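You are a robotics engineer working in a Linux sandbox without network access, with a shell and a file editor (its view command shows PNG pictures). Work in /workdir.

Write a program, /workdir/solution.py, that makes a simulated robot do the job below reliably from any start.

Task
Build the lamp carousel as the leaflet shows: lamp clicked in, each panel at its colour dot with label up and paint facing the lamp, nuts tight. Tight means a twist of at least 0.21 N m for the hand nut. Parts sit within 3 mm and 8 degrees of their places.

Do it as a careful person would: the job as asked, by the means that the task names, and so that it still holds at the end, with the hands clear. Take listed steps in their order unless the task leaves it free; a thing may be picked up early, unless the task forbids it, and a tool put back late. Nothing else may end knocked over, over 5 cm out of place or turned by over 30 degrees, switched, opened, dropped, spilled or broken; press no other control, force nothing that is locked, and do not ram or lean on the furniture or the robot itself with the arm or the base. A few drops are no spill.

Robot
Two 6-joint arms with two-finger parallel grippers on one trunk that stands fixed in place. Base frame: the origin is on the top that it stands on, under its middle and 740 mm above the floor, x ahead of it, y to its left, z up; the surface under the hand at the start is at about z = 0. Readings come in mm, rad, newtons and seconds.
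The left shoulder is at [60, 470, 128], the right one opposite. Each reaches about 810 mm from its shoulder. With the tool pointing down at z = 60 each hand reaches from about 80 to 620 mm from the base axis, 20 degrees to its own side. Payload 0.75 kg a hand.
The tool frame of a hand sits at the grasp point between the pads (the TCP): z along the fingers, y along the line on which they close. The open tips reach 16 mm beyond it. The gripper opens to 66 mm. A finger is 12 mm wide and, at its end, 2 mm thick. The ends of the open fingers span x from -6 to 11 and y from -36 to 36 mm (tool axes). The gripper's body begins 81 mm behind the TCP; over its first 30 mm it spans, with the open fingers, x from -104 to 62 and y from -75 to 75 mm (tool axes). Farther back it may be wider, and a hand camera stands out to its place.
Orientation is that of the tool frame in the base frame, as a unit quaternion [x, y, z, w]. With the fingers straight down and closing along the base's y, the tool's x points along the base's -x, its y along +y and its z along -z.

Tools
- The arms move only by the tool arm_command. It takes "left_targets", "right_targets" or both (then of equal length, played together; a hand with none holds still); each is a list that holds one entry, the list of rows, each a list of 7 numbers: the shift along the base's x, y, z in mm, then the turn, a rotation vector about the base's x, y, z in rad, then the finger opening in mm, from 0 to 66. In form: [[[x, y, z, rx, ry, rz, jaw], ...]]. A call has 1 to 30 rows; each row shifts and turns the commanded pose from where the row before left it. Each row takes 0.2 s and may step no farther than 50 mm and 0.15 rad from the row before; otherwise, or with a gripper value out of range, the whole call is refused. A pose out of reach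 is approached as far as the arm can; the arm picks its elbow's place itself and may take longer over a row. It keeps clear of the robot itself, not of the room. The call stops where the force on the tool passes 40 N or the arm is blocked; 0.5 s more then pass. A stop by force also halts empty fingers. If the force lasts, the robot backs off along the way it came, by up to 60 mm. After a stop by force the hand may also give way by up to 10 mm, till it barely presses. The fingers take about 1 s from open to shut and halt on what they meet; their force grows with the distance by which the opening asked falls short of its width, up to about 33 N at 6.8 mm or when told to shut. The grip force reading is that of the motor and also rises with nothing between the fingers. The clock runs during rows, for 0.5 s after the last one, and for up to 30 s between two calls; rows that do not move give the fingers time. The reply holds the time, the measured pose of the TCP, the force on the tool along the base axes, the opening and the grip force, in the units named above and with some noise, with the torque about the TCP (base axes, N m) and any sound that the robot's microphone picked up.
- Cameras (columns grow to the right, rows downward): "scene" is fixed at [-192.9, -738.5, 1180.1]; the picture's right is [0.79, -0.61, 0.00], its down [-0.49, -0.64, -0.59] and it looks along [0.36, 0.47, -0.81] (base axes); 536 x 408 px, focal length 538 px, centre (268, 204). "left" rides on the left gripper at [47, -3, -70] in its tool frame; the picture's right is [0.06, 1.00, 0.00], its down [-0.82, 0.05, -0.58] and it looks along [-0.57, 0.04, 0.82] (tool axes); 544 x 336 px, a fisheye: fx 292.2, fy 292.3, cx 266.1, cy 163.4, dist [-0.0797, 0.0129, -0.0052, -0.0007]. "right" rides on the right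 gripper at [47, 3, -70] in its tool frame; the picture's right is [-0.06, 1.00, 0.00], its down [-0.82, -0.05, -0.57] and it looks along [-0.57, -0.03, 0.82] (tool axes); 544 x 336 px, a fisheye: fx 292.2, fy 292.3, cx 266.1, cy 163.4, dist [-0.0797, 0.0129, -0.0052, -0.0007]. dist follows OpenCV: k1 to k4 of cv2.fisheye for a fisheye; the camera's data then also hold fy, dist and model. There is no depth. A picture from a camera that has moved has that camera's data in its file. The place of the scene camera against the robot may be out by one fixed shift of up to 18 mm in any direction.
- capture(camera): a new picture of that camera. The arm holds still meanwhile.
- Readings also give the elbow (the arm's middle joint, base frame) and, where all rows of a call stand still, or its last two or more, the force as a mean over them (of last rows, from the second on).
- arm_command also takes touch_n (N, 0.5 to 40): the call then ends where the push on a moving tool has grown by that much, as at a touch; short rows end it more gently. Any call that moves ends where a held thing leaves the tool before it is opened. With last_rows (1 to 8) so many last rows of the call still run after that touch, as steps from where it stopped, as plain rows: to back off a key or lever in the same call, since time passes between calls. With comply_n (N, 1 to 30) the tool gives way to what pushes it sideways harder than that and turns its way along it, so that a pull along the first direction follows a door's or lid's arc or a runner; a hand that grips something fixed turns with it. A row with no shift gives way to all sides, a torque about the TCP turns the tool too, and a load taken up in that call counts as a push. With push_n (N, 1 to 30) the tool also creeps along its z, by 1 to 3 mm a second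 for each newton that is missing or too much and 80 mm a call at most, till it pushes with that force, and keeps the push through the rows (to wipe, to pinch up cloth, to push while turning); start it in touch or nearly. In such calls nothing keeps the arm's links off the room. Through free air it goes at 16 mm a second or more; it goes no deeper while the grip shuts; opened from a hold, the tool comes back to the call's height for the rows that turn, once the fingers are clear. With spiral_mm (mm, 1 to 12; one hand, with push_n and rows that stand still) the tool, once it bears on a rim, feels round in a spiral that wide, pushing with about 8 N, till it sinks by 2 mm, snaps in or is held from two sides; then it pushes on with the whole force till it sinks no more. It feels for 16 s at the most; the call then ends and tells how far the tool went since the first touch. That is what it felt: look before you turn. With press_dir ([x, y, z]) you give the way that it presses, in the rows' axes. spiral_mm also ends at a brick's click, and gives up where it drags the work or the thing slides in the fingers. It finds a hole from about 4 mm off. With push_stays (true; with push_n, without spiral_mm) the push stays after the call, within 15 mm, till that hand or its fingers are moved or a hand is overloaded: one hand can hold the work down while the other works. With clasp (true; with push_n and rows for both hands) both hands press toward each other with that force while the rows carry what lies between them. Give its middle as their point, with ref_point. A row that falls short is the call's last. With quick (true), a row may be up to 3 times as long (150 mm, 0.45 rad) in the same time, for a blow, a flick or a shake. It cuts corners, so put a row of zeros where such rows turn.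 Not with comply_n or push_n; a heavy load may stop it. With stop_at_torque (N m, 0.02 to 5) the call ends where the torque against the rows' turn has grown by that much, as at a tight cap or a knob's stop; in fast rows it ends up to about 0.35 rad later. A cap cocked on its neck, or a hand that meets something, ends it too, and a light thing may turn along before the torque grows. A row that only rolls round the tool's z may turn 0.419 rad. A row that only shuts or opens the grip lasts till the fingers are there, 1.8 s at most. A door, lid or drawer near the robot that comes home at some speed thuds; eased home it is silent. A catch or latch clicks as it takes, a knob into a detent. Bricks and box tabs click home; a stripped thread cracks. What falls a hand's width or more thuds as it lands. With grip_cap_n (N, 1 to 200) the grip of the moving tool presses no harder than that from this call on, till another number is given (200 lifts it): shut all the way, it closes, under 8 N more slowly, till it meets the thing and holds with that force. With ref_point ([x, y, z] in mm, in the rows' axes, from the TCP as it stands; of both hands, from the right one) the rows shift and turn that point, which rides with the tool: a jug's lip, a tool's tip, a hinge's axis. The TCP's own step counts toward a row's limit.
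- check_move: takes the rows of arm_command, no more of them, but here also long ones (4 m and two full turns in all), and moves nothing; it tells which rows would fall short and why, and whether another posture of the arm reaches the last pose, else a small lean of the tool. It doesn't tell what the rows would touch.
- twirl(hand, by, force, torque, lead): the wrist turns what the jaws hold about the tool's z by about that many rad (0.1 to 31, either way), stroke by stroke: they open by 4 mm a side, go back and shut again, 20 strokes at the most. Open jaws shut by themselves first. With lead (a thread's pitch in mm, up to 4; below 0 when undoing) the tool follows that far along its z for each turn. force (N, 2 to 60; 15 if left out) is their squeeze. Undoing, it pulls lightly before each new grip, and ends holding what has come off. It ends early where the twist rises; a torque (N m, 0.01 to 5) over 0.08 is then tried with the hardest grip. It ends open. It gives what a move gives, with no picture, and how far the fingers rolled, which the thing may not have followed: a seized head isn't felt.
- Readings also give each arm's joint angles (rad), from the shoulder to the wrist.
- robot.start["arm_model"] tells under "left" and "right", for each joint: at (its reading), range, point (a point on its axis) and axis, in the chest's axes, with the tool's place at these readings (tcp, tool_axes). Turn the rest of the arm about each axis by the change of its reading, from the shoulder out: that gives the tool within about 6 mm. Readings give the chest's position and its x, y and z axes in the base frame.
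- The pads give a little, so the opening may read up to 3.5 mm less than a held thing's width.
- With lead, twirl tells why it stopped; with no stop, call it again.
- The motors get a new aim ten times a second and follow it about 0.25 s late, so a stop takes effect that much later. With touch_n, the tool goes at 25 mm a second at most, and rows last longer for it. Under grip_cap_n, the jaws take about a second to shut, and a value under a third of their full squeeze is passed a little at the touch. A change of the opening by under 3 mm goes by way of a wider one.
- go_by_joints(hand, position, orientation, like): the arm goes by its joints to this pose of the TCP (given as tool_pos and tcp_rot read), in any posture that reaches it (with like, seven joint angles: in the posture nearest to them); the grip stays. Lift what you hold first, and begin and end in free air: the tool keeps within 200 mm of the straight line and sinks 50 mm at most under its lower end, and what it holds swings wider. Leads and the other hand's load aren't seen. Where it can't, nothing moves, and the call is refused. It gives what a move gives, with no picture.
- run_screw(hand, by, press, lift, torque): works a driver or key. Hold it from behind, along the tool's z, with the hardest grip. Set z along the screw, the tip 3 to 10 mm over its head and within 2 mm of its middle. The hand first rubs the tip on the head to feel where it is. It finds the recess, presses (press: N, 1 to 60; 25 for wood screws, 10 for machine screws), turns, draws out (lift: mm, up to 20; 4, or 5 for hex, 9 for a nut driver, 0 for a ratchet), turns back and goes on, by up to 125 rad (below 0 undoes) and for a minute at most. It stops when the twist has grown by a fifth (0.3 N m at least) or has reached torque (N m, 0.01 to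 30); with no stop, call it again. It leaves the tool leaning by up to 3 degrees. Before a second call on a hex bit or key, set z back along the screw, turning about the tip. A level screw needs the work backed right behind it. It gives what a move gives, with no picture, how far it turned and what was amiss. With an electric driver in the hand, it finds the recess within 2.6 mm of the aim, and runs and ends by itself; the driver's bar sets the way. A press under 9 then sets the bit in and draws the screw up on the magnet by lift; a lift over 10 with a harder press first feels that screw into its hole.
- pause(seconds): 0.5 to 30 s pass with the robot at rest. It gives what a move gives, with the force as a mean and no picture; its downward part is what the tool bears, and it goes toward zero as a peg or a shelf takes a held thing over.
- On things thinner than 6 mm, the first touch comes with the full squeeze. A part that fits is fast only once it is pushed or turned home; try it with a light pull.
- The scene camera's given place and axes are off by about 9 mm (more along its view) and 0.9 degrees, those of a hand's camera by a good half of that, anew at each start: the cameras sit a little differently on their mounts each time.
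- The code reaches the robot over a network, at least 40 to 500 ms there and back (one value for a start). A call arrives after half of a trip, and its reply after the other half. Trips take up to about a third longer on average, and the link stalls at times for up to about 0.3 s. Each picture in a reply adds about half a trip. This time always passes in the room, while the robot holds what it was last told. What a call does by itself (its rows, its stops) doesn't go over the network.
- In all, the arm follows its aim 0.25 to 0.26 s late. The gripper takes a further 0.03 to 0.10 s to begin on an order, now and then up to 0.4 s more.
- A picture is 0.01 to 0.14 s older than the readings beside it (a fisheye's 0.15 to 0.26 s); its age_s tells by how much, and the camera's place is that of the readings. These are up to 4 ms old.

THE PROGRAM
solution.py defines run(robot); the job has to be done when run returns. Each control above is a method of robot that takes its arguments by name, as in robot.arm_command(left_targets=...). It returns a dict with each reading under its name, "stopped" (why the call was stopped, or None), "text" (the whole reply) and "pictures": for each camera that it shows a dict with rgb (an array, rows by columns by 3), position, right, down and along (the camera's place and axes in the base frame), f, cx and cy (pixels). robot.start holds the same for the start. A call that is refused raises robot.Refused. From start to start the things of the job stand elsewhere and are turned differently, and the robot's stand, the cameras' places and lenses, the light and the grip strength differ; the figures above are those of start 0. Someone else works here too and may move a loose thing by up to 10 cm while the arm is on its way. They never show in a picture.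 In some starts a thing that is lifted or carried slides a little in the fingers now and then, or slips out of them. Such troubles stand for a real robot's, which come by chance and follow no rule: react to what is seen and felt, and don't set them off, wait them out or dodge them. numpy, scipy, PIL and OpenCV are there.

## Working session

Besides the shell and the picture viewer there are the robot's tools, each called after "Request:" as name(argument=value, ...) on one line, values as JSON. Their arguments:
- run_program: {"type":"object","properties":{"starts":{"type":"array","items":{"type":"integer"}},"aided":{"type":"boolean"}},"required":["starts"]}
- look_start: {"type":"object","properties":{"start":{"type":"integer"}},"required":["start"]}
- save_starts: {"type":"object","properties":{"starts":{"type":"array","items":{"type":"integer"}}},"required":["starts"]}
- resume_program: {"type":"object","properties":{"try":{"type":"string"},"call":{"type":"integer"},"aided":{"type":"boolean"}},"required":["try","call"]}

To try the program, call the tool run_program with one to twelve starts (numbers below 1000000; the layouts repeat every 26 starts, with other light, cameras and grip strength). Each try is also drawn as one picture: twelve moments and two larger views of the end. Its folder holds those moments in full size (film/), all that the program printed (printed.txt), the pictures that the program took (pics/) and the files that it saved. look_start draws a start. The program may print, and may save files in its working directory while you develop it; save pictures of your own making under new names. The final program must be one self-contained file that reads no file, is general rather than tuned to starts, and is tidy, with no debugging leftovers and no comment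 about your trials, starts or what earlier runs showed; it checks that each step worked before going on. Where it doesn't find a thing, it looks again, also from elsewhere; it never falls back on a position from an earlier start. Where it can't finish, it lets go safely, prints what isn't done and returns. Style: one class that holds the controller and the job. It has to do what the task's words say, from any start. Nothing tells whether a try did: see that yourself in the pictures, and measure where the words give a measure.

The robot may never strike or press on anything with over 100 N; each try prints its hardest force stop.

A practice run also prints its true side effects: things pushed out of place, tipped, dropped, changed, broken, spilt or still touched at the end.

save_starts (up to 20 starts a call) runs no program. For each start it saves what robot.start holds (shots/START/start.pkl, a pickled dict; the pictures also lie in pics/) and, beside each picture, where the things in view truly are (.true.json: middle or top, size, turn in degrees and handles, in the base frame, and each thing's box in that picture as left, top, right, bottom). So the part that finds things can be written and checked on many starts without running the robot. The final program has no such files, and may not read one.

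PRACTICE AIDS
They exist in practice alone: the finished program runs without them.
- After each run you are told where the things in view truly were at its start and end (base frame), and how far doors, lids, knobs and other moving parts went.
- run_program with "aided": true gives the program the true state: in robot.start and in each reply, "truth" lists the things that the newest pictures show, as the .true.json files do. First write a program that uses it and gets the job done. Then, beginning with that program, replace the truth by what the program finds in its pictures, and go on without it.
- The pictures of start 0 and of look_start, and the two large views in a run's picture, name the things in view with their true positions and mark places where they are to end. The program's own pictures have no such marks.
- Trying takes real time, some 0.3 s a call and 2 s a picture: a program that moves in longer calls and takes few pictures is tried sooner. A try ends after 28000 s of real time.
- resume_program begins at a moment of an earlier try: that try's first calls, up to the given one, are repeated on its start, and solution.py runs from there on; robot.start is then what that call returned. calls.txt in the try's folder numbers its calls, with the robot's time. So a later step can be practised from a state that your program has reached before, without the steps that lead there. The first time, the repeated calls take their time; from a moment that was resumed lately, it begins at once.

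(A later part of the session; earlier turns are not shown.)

View /workdir/tmp/m.png

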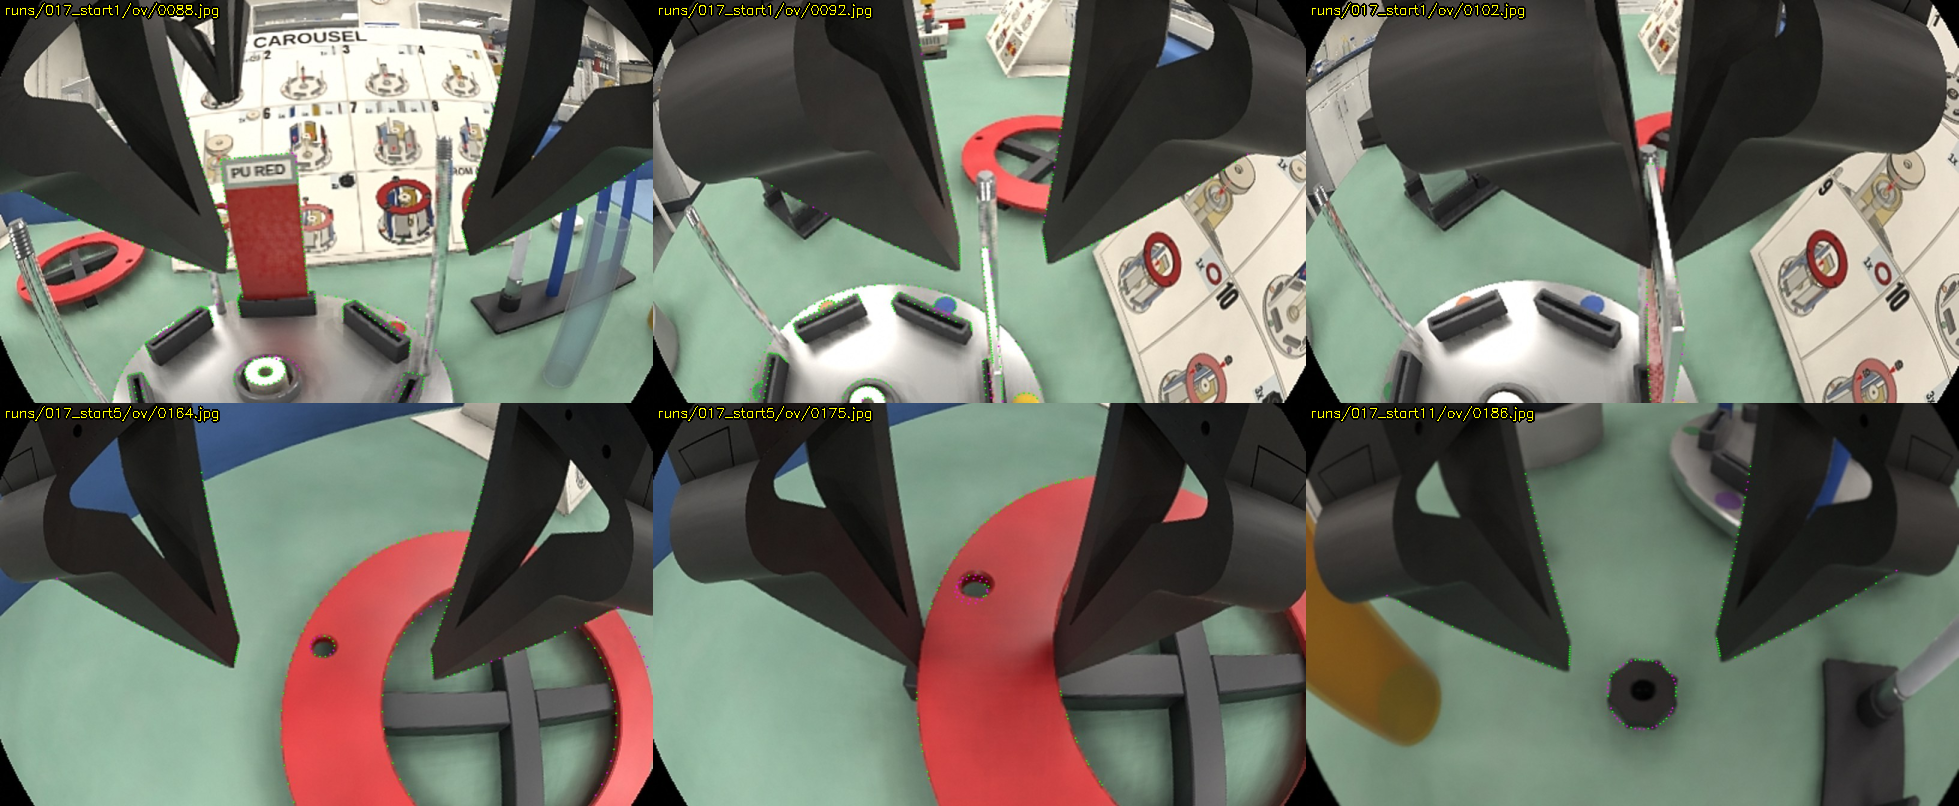

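```bash
cd /workdir; ls; ls src tools tmp runs | head -150; wc src/*.py
```

```text
pics
runs
shots
solution.py
src
start0
tmp
tools
runs:
002_start1
004_start10
005_start18
006_start10
007_start10
007_start18
007_start7
008_start10
009_start10
009_start18
010_start10
011_start10
012_start10
013_start10
014_start10
015_start10
016_start10
017_start1
017_start10
017_start11
017_start18
017_start19
017_start2
017_start23
017_start5
018_start10

src:
a_geom.py
b_vision.py
c_parts.py
d_core.py
e_hands.py
x_dev.py

tmp:
a.py
ba.py
common.py
f0.txt
f1.txt
feas.py
fing.py
fr.pk
fr.py
fr2.py
fr3.py
fr4.py
fr5.py
fr6.py
fr7.py
job.py
m.png
m2.png
mk.sh
model.py
model2.py
poses.py
r6.py

tools:
basem.py
build.py
ef.py
ev.py
exlib.py
geo.py
kin.py
layouts.py
mont.py
plot.py
rect.py
sol.py
st.py
summ.py
  238  1375  9991 src/a_geom.py
  190  1458 10265 src/b_vision.py
  141   897  6728 src/c_parts.py
  383  2299 21165 src/d_core.py
  209  1370 11921 src/e_hands.py
  123   803  6955 src/x_dev.py
 1284  8202 67025 total
```

```bash
cd /workdir; cat src/a_geom.py src/b_vision.py src/c_parts.py
```

```text
"""Builds the lamp carousel with both arms, guided by the two hand cameras.

Every thing, each hand and each camera has a pose in one tree, and one Kalman filter holds the errors of all of them
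together with the errors of the arms. Pictures correct the filter by matching the edges of known shapes. Lengths are
in mm, angles in rad, and a pose is a 4 x 4 matrix.
"""
from itertools import product
from types import SimpleNamespace as Record

import cv2
import numpy as np
from scipy.sparse.csgraph import dijkstra
from scipy.spatial.transform import Rotation

X, Y, Z = np.eye(3)
DEG = np.pi / 180


# ---------------------------------------------------------------- poses

def pose(rotation=np.eye(3), place=(0, 0, 0)):
    rotation, place = np.asarray(rotation), np.asarray(place)
    out = np.zeros(np.broadcast_shapes(rotation.shape[:-2], place.shape[:-1]) + (4, 4))
    out[..., :3, :3], out[..., :3, 3], out[..., 3, 3] = rotation, place, 1
    return out


def shift(*place):
    return pose(place=np.stack(np.broadcast_arrays(*place), -1))


def spin(axis, angle):
    out = np.zeros(np.shape(angle) + (4, 4)) + np.eye(4)
    i, j = (axis + 1) % 3, (axis + 2) % 3
    out[..., i, i] = out[..., j, j] = np.cos(angle)
    out[..., j, i], out[..., i, j] = np.sin(angle), -np.sin(angle)
    return out


def inverse(frame):
    back = np.swapaxes(frame[..., :3, :3], -1, -2)
    return pose(back, -(back @ frame[..., :3, 3:])[..., 0])


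def apply(frame, points):
    return np.asarray(points) @ np.swapaxes(frame[..., :3, :3], -1, -2) + (
        frame[..., None, :3, 3] if np.ndim(points) > 1 else frame[..., :3, 3])


def from_twist(twist):
    return pose(Rotation.from_rotvec(twist[3:]).as_matrix(), twist[:3])


def to_twist(frame):
    return np.r_[frame[:3, 3], Rotation.from_matrix(frame[:3, :3]).as_rotvec()]


def adjoint(frame):
    """Carries a twist from the axes of a frame to those of its parent."""
    turn = frame[:3, :3]
    return np.block([[turn, np.cross(frame[:3, 3], turn.T).T], [np.zeros((3, 3)), turn]])


def spread(*sigmas):
    return np.diag(np.square(sigmas))


def length(vectors):
    return np.linalg.norm(vectors, axis=-1)


def unit(vectors):
    return vectors / np.maximum(length(vectors), 1e-9)[..., None]


def heading(vector):
    return np.arctan2(vector[..., 1], vector[..., 0])


def wrapped(angle, period=2 * np.pi):
    return (angle + period / 2) % period - period / 2


def tilt(frame):
    return np.arccos(np.clip(frame[2, 2], -1, 1))


def pointing(yaw, lean):
    """A tool that points down, leaning out towards yaw, with its camera on the side that it leans from."""
    return spin(2, yaw) @ spin(1, np.pi - lean)


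# ---------------------------------------------------------------- the arms

SHOULDER = {"left": np.array([60, 470, 128.]), "right": np.array([60, -470, 128.])}
UPPER_ARM, FOREARM, WRIST_TO_TOOL = np.array([59.55, 0, 300]), np.array([0, 0, 300.]), 199.7
JOINT_AXES = (2, 1, 1, 2, 1, 2)
JOINT_LOW = np.array([-2.9, -1.75, 0.3, -2.95, 0.3, -2.95])
JOINT_HIGH = np.array([2.9, 1.17, 2.95, 2.95, 2.13, 2.95])
# The errors of an arm: its stand, joint zeros, backlash, two links, and a rest that changes with the posture.
STAND, ZEROS, LASH, LINK2, LINK3, DRIFT = (slice(a, b) for a, b in ((0, 6), (6, 12), (12, 18), (18, 21), (21, 24), (24, 30)))
ARM_SIGMA = np.repeat([3.2, 0.004, 0.005, 0.031, 0.0015, 0.003, 2.0, 1.0, 0.7, 0.003], 3)
MOUNT_SIGMA = (3, 3, 5.5, 0.006, 0.006, 0.006)
MASSES = {3: 0.88, 4: 0.96, 7: 0.5}
SOFTNESS = np.array([0, 24, 24, 84, 54, 0]) * 1e-6
FRICTION = np.array([4.9, 4.0, 4.4, 0.9, 1.2, 4.8]) * 1e-3
LOAD_FRICTION = np.array([0, 11, 7.6, 32, 11, 0]) * 1e-6


def chain(side, joints, errors=np.zeros(30), way=0):
    """The frames of an arm: its stand, its six joints and its tool."""
    angles = joints + errors[ZEROS] + errors[LASH] * way
    links = {2: UPPER_ARM + errors[LINK2], 3: FOREARM + errors[LINK3]}
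    frames = [pose(place=SHOULDER[side]) @ from_twist(errors[STAND])]
    for k, axis in enumerate(JOINT_AXES):
        joint = spin(axis, angles[..., k])
        joint[..., :3, 3] = links.get(k, 0)
        frames.append(frames[-1] @ joint)
    return frames + [frames[-1] @ (shift(0, 0, WRIST_TO_TOOL) @ from_twist(errors[DRIFT]))]


def joint_twists(frames):
    return np.array([np.r_[np.cross(f[:3, 3], f[:3, a]), f[:3, a]] for f, a in zip(frames[1:], JOINT_AXES)]).T


def solve_joints(side, tool):
    """The joint angles for a tool pose, and how much farther the arm could stretch."""
    wrist = tool[..., :3, 3] - WRIST_TO_TOOL * tool[..., :3, 2] - SHOULDER[side]
    upper, fore, knee = length(UPPER_ARM), length(FOREARM), np.arctan2(UPPER_ARM[0], UPPER_ARM[2])
    span, swing = length(wrist), heading(wrist)
    bend = np.arccos(np.clip((span ** 2 - upper ** 2 - fore ** 2) / (2 * upper * fore), -1, 1))
    lift = np.arctan2(length(wrist[..., :2]), wrist[..., 2]) - np.arctan2(fore * np.sin(bend), upper + fore * np.cos(bend))
    rest = spin(1, -lift - bend) @ spin(2, -swing) @ tool
    joints = (swing, lift - knee, bend + knee, heading(rest[..., :3, 2]), np.arccos(np.clip(rest[..., 2, 2], -1, 1)),
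              np.arctan2(rest[..., 2, 1], -rest[..., 2, 0]))
    return np.stack(joints, -1), upper + fore - span


def trailing(side, joints):
    """How far the command has to lead each joint against the arm's weight, and by how much more against its friction."""
    frames, load = chain(side, joints), np.zeros(np.shape(joints))
    for k, axis in enumerate(JOINT_AXES):
        for link, mass in MASSES.items():
            lever = frames[link][..., :3, 3] - frames[k + 1][..., :3, 3]
            load[..., k] += (link > k + 1) * mass * (np.cross(lever, Z) * frames[k + 1][..., :3, axis]).sum(-1)
    return SOFTNESS * load, FRICTION + LOAD_FRICTION * abs(load)


# ---------------------------------------------------------------- solids

def box(x, y, z):
    """A box between the given limits along each axis."""
    limits = np.array([x, y, z], float)
    return Record(frame=pose(place=limits.mean(1)), half=abs(np.diff(limits)[:, 0]) / 2, round=False)


def drum(radius, bottom, top):
    return Record(frame=shift(0, 0, (bottom + top) / 2), half=np.array([radius, radius, (top - bottom) / 2]), round=True)


def placed(frame, solids):
    return [Record(frame=frame @ solid.frame, half=solid.half, round=solid.round) for solid in solids]


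def distance_to(solid, points):
    near = abs((points - solid.frame[:3, 3]) @ solid.frame[:3, :3])
    if solid.round:
        near[:, 0], near[:, 1] = np.hypot(near[:, 0], near[:, 1]), -1e3
    near -= solid.half
    return length(np.maximum(near, 0)) + np.minimum(near.max(1), 0)


def clearance(centres, radii, solids, enough=30):
    """For each set of balls, the least gap to the solids and to the table."""
    points = centres.reshape(-1, 3)
    reach = np.broadcast_to(radii, centres.shape[:-1]).ravel()
    gaps = np.minimum(points[:, 2] - reach, enough)
    low, high = (points - (reach + enough)[:, None]).T.copy(), (points + (reach + enough)[:, None]).T.copy()
    for solid in solids:
        middle, size = solid.frame[:3, 3], abs(solid.frame[:3, :3]) @ solid.half
        near = np.flatnonzero(low[2] < middle[2] + size[2])
        for k in (1, 0):
            near = near[(low[k, near] < middle[k] + size[k]) & (high[k, near] > middle[k] - size[k])]
        gaps[near] = np.minimum(gaps[near], distance_to(solid, points[near]) - reach[near])
    return gaps.reshape(centres.shape[:-1]).min(-1)


def hidden(eye, points, solids, grow=0.0):
    """Which of the points lie behind a solid, seen from the eye."""
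    out = np.zeros(len(points), bool)
    end = 1 - (0.8 + 2 * max(grow, 0)) / length(points - eye)
    for solid in solids:
        start, rays = (eye - solid.frame[:3, 3]) @ solid.frame[:3, :3], (points - eye) @ solid.frame[:3, :3] + 1e-9
        half = solid.half + grow
        enter, leave = np.sort([(-half - start) / rays, (half - start) / rays], 0)
        enter, leave = enter.max(1), leave.min(1)
        if solid.round:
            a, b = (rays[:, :2] ** 2).sum(1), rays[:, :2] @ start[:2]
            root = np.sqrt(np.maximum(b * b - a * (start[:2] @ start[:2] - half[0] ** 2), 0))
            enter, leave = np.maximum(enter, (-b - root) / a), np.minimum(leave, (-b + root) / a)
        out |= (enter < leave) & (leave > 0) & (enter < end)
    return out


def balls(solids, largest=18):
    """Rows of x, y, z and radius that fill the solids."""
    out = []
    for solid in solids:
        radius = min(solid.half.min(), solid.half[0] if solid.round and solid.half[0] < solid.half[2] else largest)
        room = solid.half - radius
        steps = [np.linspace(-r, r, 1 + int(np.ceil(2 * r / max(radius, 9)))) for r in room]
        points = np.array(list(product(*steps)))
        if solid.round:
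            points[:, :2] *= np.minimum(1, room[0] / np.maximum(length(points[:, :2]), 1e-9))[:, None]
        out.append(np.c_[apply(solid.frame, points), np.full(len(points), radius)])
    return np.vstack(out)


def hand_solids(opening):
    """The body of a gripper, in its tool frame."""
    wide = opening / 2 + 45
    return [box((-36, 34), (-wide, wide), (-84, -43)), box((-35, 35), (-80, 80), (-113, -79)),
            box((30, 66), (-22, 22), (-100, -60)), box((-117, -30), (-40, 40), (-157, -80)), drum(42, -245, -105)]


def finger_solids(opening):
    return [box((-2 - 0.37 * up, 8 + 0.25 * up), (side * opening / 2, side * (opening / 2 + 2 + 0.44 * up)), (16 - up, 31 - up))
            for side in (-1, 1) for up in (15, 30, 45, 60)]


def finger_balls(opening):
    """Points on the outside of the two wedge-shaped fingers."""
    out = []
    for side, up in product((-1, 1), (0, 5, 10, 16, 23, 31, 40, 50)):
        xs = np.linspace(-2 - 0.37 * up, 8 + 0.25 * up, 3 + up // 14)
        ys = np.linspace(0.1 * up, 2 + 0.44 * up, 2 + up // 20)
        out += [(x, side * (opening / 2 + y), 16 - up, 0) for x, y in product(xs, ys)]
    return np.array(out)


# ---------------------------------------------------------------- edges in pictures

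# A cue is a mix of red, green and blue that is higher on a thing than beside it. An edge names two, and either may show.
MIXES = {"light": (1 / 3, 1 / 3, 1 / 3), "dark": (-1 / 3, -1 / 3, -1 / 3), "warm": (0.7, 0, -0.7), "blue": (-0.5, -0.5, 1),
         "red": (0.7, -0.7, 0), "not mat": (1, -2, 1), "glassy": (0, 0, 0), "vivid": (0, 0, 0), "dull": (0, 0, 0)}
CUES = list(MIXES)
EITHER = ("light", "dark")


def edge_points(points, along, outward, cue):
    """Rows of a point, the way of its edge, the way off the thing, and two cues."""
    cues = [CUES.index(name) for name in ((cue, cue) if isinstance(cue, str) else cue)]
    return np.hstack([np.broadcast_to(part, (len(points), np.shape(part)[-1])) for part in (points, along, outward, cues)])


def line(start, end, outward, cue, count, trim=0.06):
    start, way = np.array(start, float), np.subtract(end, start)
    return edge_points(start + np.linspace(trim, 1 - trim, count)[:, None] * way, unit(way), np.array(outward), cue)


def rim(radius, height, cue, count, centre=(0, 0)):
    """A level circle with the thing inside it, or with a negative radius the edge of a hole."""
    outward = spin(2, np.arange(count) * 2 * np.pi / count)[:, :3, 0]
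    return edge_points(np.r_[centre, height] + radius * outward, np.cross(Z, outward), outward, cue)


def facing(edges, eye):
    """Which of the edges have their outward side turned to the eye."""
    return ((eye - edges[:, :3]) * edges[:, 6:9]).sum(1) > 0


def flanks(eye, radius, bottom, top, cue, count):
    """The two sides of an upright cylinder's outline."""
    if length(eye[:2]) < 1.05 * radius:
        return np.zeros((0, 11))
    turn = np.arccos(radius / length(eye[:2]))
    ways = [spin(2, heading(eye) + side * turn)[:3, 0] for side in (-1, 1)]
    return np.vstack([line(radius * way + bottom * Z, radius * way + top * Z, way, cue, count) for way in ways])


def end_arc(eye, radius, height, up, cue, count):
    """The part of a cylinder's top (up = 1) or bottom (up = -1) rim that belongs to its outline."""
    edges = rim(radius, height, cue, count)
    edges = edges[facing(edges, eye) != (up * (eye[2] - height) > 0)]
    edges[:, 6:9] += up * Z
    return edges


def drum_outline(eye, radius, bottom, top, cue, around, along):
    return np.vstack([flanks(eye, radius, bottom, top, cue, along), end_arc(eye, radius, top, 1, cue, around),
                      end_arc(eye, radius, bottom, -1, cue, around)])


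def box_outline(eye, solid, cue, spacing, creases=False):
    local, axes, out = apply(inverse(solid.frame), eye), np.eye(3), []
    for k, a, b in product(range(3), (-1, 1), (-1, 1)):
        i, j = (k + 1) % 3, (k + 2) % 3
        if 0 < int(a * local[i] > solid.half[i]) + (b * local[j] > solid.half[j]) < 2 + creases:
            outward, along = a * axes[i] + b * axes[j], axes[k] * solid.half[k]
            middle, count = outward * solid.half, int(2 * solid.half[k] / spacing) + 2
            out.append(line(middle - along, middle + along, outward, cue, count, 0.6 / count))
    return moved(solid.frame, np.vstack(out + [np.zeros((0, 11))]))


def moved(frame, edges):
    turn = frame[:3, :3].T
    return np.hstack([apply(frame, edges[:, :3]), edges[:, 3:6] @ turn, edges[:, 6:9] @ turn, edges[:, 9:]])


def project(lens, points):
    """Pixels of points that are given in a fisheye camera's frame."""
    aside = np.maximum(length(points[..., :2]), 1e-9)
    angle = np.arctan2(aside, points[..., 2])
    scale = angle * np.polyval([*lens["dist"][::-1], 1], np.minimum(angle, 1.3) ** 2) / aside
    return points[..., :2] * scale[..., None] * (lens["f"], lens["fy"]) + (lens["cx"], lens["cy"])


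def develop(picture):
    """A picture with the planes of all cues and their slopes at two degrees of blur."""
    rgb = cv2.GaussianBlur(picture["rgb"].astype(np.float32), (0, 0), 0.6)
    planes = np.tensordot(np.array(list(MIXES.values()), np.float32), rgb, (1, 2))
    planes[CUES.index("vivid")] = np.ptp(rgb, axis=2)
    planes[CUES.index("dull")] = -np.ptp(rgb, axis=2)
    planes[CUES.index("glassy")] = -6 * np.hypot(rgb[..., 0] - rgb[..., 1] + 25, rgb[..., 2] - rgb[..., 1] - 22)
    slopes = {}
    for blur in (2.2, 1.0):
        soft = [cv2.GaussianBlur(plane, (0, 0), blur) for plane in planes]
        slopes[blur] = np.array([cv2.Sobel(s, -1, 1, 0) + 1j * cv2.Sobel(s, -1, 0, 1) for s in soft], np.complex64) * (blur / 50)
    rows, columns = np.indices(rgb.shape[:2])
    free = np.hypot(columns - picture["cx"], rows - picture["cy"]) < 278
    free[:3] = free[-3:] = free[:, :3] = free[:, -3:] = False
    return Record(lens=picture, rgb=rgb, planes=planes, slopes=slopes, free=free)


def in_view(shot, pixels):
    height, width = shot.free.shape
    column, row = np.moveaxis(np.clip(np.round(pixels), 0, (width - 1, height - 1)).astype(int), -1, 0)
    return shot.free[row, column]


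def edge_geometry(shot, edges, frame):
    """The pixels of edge points, their outward normals there, and how the pixels move with a twist of the thing."""
    points = apply(frame, edges[:, :3])
    pixels = project(shot.lens, points)
    slope = np.stack([(project(shot.lens, points + 0.05 * axis) - pixels) / 0.05 for axis in frame[:3, :3].T], -1)
    along = unit((slope @ edges[:, 3:6, None])[..., 0])
    normals = along[:, ::-1] * (1, -1)
    normals *= np.where(((slope @ edges[:, 6:9, None])[..., 0] * normals).sum(1) < 0, -1, 1)[:, None]
    return pixels, normals, np.concatenate([slope, np.cross(edges[:, None, :3], slope)], 2)


def edge_offsets(shot, edges, pixels, normals, reach):
    """How far along its normal the best edge lies from each point, and how strong it is."""
    steps = np.arange(-reach - 1, reach + 1.1, 0.5)
    spots = pixels[:, None] + steps[:, None] * normals[:, None]
    height, width = shot.free.shape
    falls = []
    for cue in edges[:, 9:].T:
        profile = 0
        for aside in (-1, 0, 1):
            at = np.clip(spots + aside * normals[:, None, ::-1] * (1, -1), 0, (width - 1, height - 1))
            at[..., 1] += cue[:, None] * height
            profile += cv2.remap(shot.planes.reshape(-1, width), at.astype(np.float32), None, cv2.INTER_LINEAR) / 3
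        falls.append(profile[:, :-2] - profile[:, 2:])
    fall, steps = np.maximum(*falls), steps[1:-1]
    peaks = (fall[:, 1:-1] >= fall[:, 2:]) & (fall[:, 1:-1] > fall[:, :-2])
    worth = peaks * np.sqrt(np.maximum(fall[:, 1:-1], 0)) * np.exp(-0.5 * (steps[1:-1] / reach) ** 2)
    best, each = worth.argmax(1) + 1, np.arange(len(edges))
    before, peak, after = (fall[each, best + k] for k in (-1, 0, 1))
    offsets = steps[best] + np.clip(0.25 * (before - after) / np.minimum(before - 2 * peak + after, -1e-6), -0.5, 0.5)
    return offsets, np.clip((peak - 2.5) / 5, 0, 1) * (worth.max(1) > 0)


def rough_matches(shot, edges, frame, prior, rng):
    """A few likely twists of a thing, found by trying many that the prior allows."""
    edges = edges[np.unique(np.linspace(0, len(edges) - 1, 130).astype(int))]
    pixels, normals, slope = edge_geometry(shot, edges, frame)
    root = np.linalg.cholesky(prior)
    slope = (slope @ root).reshape(-1, 6)
    metric = slope.T @ slope / len(edges)
    spread = np.sqrt(np.trace(metric))
    if spread < 1:
        return [np.zeros(6)]
    height, width = shot.free.shape
    inward = -(normals[:, 0] - 1j * normals[:, 1])
    tries = rng.normal(size=(int(np.clip(25 * spread ** 2, 400, 5000)), 6)) * 1.3
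    stages = ((2.2, 3.0), (2.2, 2.0), (2.2, 1.2), (1.0, 0.8), (1.0, 0.5), (1.0, 0))
    for blur, step in stages[0 if spread > 4 else 2:]:
        spots = pixels + (tries @ slope.T).reshape(len(tries), -1, 2)
        column, row = np.moveaxis(np.clip(spots + 0.5, 0, (width - 1, height - 1)).astype(int), -1, 0)
        answer = np.maximum(*[(shot.slopes[blur][cue, row, column] * inward).real for cue in edges[:, 9:].T.astype(int)])
        score = 60 * (answer / (1 + abs(answer)) * shot.free[row, column]).mean(1) - 0.5 * (tries ** 2).sum(1)
        tries, kept = tries[np.argsort(-score)], []
        while len(tries) and len(kept) < (12 if step > 1 else 4):
            kept.append(tries[0])
            apart = tries - tries[0]
            tries = tries[(apart @ metric * apart).sum(1) > max(step, 1.3) ** 2]
        if step:
            jitter = np.linalg.cholesky(np.linalg.inv(metric / step ** 2 + 3 * np.eye(6)))
            tries = np.vstack([kept, np.repeat(kept, 600 // len(kept), 0) + rng.normal(size=(600 // len(kept) * len(kept), 6)) @ jitter.T * 0.7])
    return [root @ twist for twist in kept[:3]]


def edge_news(slope, normals, weight, offsets):
    """What offsets of edge points tell about a twist. Blur and light shift whole outlines, which is allowed for."""
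    angle = heading(normals)
    bias = np.c_[0.6 + 0 * angle, 0.2 * np.stack([wave(k * angle) for wave in (np.cos, np.sin) for k in (1, 2)], 1)]
    both = np.c_[(normals[:, None] @ slope)[:, 0], offsets, bias]
    sums = both.T @ (both * weight[:, None]) * min(1, 6 / np.sqrt(len(both))) / 0.35 ** 2
    taken = np.linalg.solve(sums[7:, 7:] + np.eye(5), sums[7:, :7])
    sums = sums[:7, :7] - sums[:7, 7:] @ taken
    return sums[:6, :6], sums[:6, 6], both[:, :7] - bias @ taken


def fine_match(shot, edges, frame, prior, twist, reaches):
    """The twist that lays the edges best on the picture, what the picture says about it, and the share that fits."""
    belief = np.linalg.inv(prior)
    for reach in reaches:
        pixels, normals, slope = edge_geometry(shot, edges, frame @ from_twist(twist))
        offsets, strength = edge_offsets(shot, edges, pixels, normals, reach)
        strength, miss = strength * in_view(shot, pixels), offsets
        for _ in range(3):
            news, pull, rest = edge_news(slope, normals, strength / (1 + (miss / (0.4 * reach)) ** 2) ** 2, offsets)
            step = np.linalg.solve(news + belief, pull - belief @ twist)
            miss = rest @ np.r_[-step, 1]
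        twist = twist + step
    fits, surprise = strength * np.exp(-(miss / 1.1) ** 4), twist @ belief @ twist
    return Record(twist=twist, news=news, fits=fits, share=fits.mean(), surprise=surprise, score=60 * fits.mean() - 0.5 * surprise)


# ---------------------------------------------------------------- the parts
# A part's frame lies at the middle of its underside. The base's x points to the yellow dot, a panel's x out of its back.

PLATE, HUB_TOP, SOCKET_TOP, HOLDER_TOP, ROD_TOP = 16.0, 24.0, 30.0, 32.0, 153.0
COLOURS = ("yellow", "blue", "orange", "green", "purple", "red")
SLOTS = {colour: spin(2, k * 60 * DEG) @ shift(78, 0, PLATE) for k, colour in enumerate(COLOURS)}
RODS = [spin(2, angle * DEG) @ shift(94, 0, 0) for angle in (30, 150, 270)]
HOLDER = box((-5.45, 5.45), (-28.9, 28.9), (0, HOLDER_TOP - PLATE))
RACK_SLOTS = [shift(x, y, 8) for x, y in product((-38, 38), (62, 0, -62))]
RACK_PEGS = [shift(0, y, 6) for y in (78, 26, -26, -78)]
SOLIDS = {
    "base": [drum(107, 0, PLATE), drum(20, PLATE, HUB_TOP), drum(11.75, PLATE, SOCKET_TOP),
             *(placed(slot, [HOLDER])[0] for slot in SLOTS.values()), *(placed(rod, [drum(4, PLATE, ROD_TOP)])[0] for rod in RODS)],
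    "panel rack": [box((-57, 57), (-91, 91), (0, 8)), *(placed(slot, [HOLDER])[0] for slot in RACK_SLOTS)],
    "lamp rack": [box((-25, 25), (-102, 102), (0, 6)), *placed(RACK_PEGS[0], [drum(9, 0, 14)])],
    "lamp": [drum(3, 0, 126), drum(7, 14, 110)],
    "narrow tube": [drum(15, 0, 114)],
    "wide tube": [drum(23.5, 0, 114)],
    "lid": [drum(20, 0, 7), drum(25, 7, 17)],
    "panel": [box((-1.5, 1.5), (-25, 25), (0, 120))],
    "spacer": [drum(7, 0, 122)],
    "ring": [placed(spin(2, k * 30 * DEG), [box((66, 102), (-20, 20), (0, 6))])[0] for k in range(12)],
    "nut": [drum(14, 0, 16)],
}


def base_edges(eye):
    out = [rim(107, PLATE, "not mat", 72), rim(11.75, SOCKET_TOP, "light", 24), rim(-4.1, SOCKET_TOP - 1, "light", 12),
           end_arc(eye, 19.9, HUB_TOP, 1, "dark", 30)]
    for slot in SLOTS.values():
        local = apply(inverse(slot), eye)
        holder = box_outline(local, HOLDER, "dark", 5)
        edges = [holder[holder[:, 2] > 4], rim(8.25, 0, "vivid", 16, (18, 0))]
        for side in (-1, 1):
            if -side * local[0] > -0.3 * local[2] and abs(local[0]) < 0.9 * local[2]:
                edges.append(line((side * 2.6, -22, 13.9), (side * 2.6, 22, 13.9), side * X, "dark", 8))
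        out.append(moved(slot, np.vstack(edges)))
    return np.vstack(out)


def panel_rack_edges(eye):
    return box_outline(eye, SOLIDS["panel rack"][0], "dark", 5)


def lamp_rack_edges(eye):
    return box_outline(eye, SOLIDS["lamp rack"][0], "dark", 5)


def lamp_edges(eye):
    return np.vstack([flanks(eye, 2.9, 111, 124, "warm", 6), end_arc(eye, 2.3, 125.7, 1, "warm", 10),
                      flanks(eye, 3.8, 2, 13, "warm", 8), end_arc(eye, 2.8, 0, -1, "warm", 12),
                      flanks(eye, 5.6, 28, 92, ("not mat", "light"), 20),
                      drum_outline(eye, 6.8, 93.5, 109.3, EITHER, 14, 5), drum_outline(eye, 6.8, 14.7, 26.5, EITHER, 14, 5)])


def narrow_tube_edges(eye):
    return drum_outline(eye, 14.7, 0, 114, "glassy", 40, 26)


def wide_tube_edges(eye):
    return drum_outline(eye, 23.5, 0, 114, "warm", 48, 26)


def lid_edges(eye):
    return np.vstack([drum_outline(eye, 24.8, 7.3, 16.8, ("light", "dull"), 60, 3), end_arc(eye, 4.4, 16, -1, "dark", 16)])


def panel_edges(eye):
    edges = box_outline(eye, SOLIDS["panel"][0], EITHER, 4, creases=True)
    if eye[0] > -0.2 * length(eye - 60 * Z):
        return edges
    corners, paint = np.array([(-1.5, -25, 0), (-1.5, 25, 0), (-1.5, 25, 100), (-1.5, -25, 100)]), ("vivid", "dark")
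    return np.vstack([edges[edges[:, 2] > 102], *(line(corners[k - 1], corners[k], way, paint, count) for k, way, count in
                                                  zip(range(4), (-Y, -Z, Y, Z), (24, 12, 24, 12)))])


def spacer_edges(eye):
    return drum_outline(eye, 7, 0, 122, "blue", 24, 28)


def ring_edges(eye):
    inner = rim(-66, 6, "red", 60)
    inner[facing(inner, eye), 2] = 0
    return np.vstack([drum_outline(eye, 104, 0, 6, "red", 90, 0), inner, *(rim(-5, 5, "red", 14, rod[:2, 3]) for rod in RODS)])


def nut_edges(eye):
    return drum_outline(eye, 13, 6, 16, "dark", 48, 0)


def finger_edges(opening):
    out = []
    for side in (-1, 1):
        back, front, far, side_low, side_high = np.array(
            [(-2, -0.08, 16), (7.8, -0.04, 16), (-20.6, 5.1, -35), (7.8, 1.9, 16), (18.9, 26.3, -40)]) * (1, side, 1) + side * opening / 2 * Y
        out += [line(back, far, -X, "dark", 24), line(back, front, Z, "dark", 8, 0.2), line(side_low, side_high, (1, 0.3 * side, 0.3), "dark", 20)]
    return np.vstack(out)


EDGES = {"base": base_edges, "panel rack": panel_rack_edges, "lamp rack": lamp_rack_edges, "lamp": lamp_edges,
         "narrow tube": narrow_tube_edges, "wide tube": wide_tube_edges, "lid": lid_edges, "panel": panel_edges,
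         "spacer": spacer_edges, "ring": ring_edges, "nut": nut_edges}
ROBOT_SOLIDS = [drum(55, 0, 60), drum(38, 0, 120), *placed(shift(0, 0, 100) @ spin(1, -18 * DEG), [drum(30, 0, 700)]),
                *(solid for place in SHOULDER.values() for solid in placed(shift(*place[:2], 0), [drum(112, 0, 22), drum(76, 0, 190)]))]


# ---------------------------------------------------------------- how the parts are held

PINCH = np.array([2.0, 0, 10.0])
ALL_TURNS = spin(2, np.arange(24) * 15 * DEG)
LEANS = np.array([0, 8, 16, 24, 32, 40, 50, -10, -20, -30, -40]) * DEG


def grips(places, yaws=(0,), leans=LEANS):
    """Tool poses in a part's frame that pinch it at one of these places."""
    return np.array([place @ pointing(yaw, lean) @ pose(place=-PINCH) for place, yaw, lean in product(places, yaws, leans)])


def holding(width, gap, force, options, turns=ALL_TURNS):
    """How wide a part is in the fingers, the gap on each side before they shut, and the turns that leave it alike."""
    return Record(width=width, opening=min(66, width + 2 * gap), force=force, grips=options, turns=turns)


ACROSS = (90 * DEG, -90 * DEG)
HOLDS = {
    "lamp": holding(14, 10, 200, grips([shift(0, 0, 101)])),
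    "narrow tube": holding(30, 10, 20, grips([shift(0, 0, 100)])),
    "wide tube": holding(47, 10, 20, grips([shift(0, 0, 100)])),
    "lid": holding(50, 8, 20, grips([shift(0, 0, 12)])),
    "panel": holding(3, 10, 200, grips([shift(0, y, 108) for y in (0, -10, 10)], ACROSS), ALL_TURNS[:1]),
    "spacer": holding(14, 6, 200, grips([shift(0, 0, 112)])),
    "ring": holding(38, 10, 200, grips(ALL_TURNS @ shift(85, 0, 2), ACROSS, LEANS[[0, 2, 4, 8]]), ALL_TURNS[::8]),
    "nut": holding(26, 9, 200, grips([shift(-1, 0, 10)])),
}


def seat_on(parent, local, *gates, lean=np.inf):
    """A place for a part: the heights at which it has to pass an opening on its way down, and how far the tool may lean."""
    return Record(parent=parent, local=local, gates=gates, lean=lean)
```

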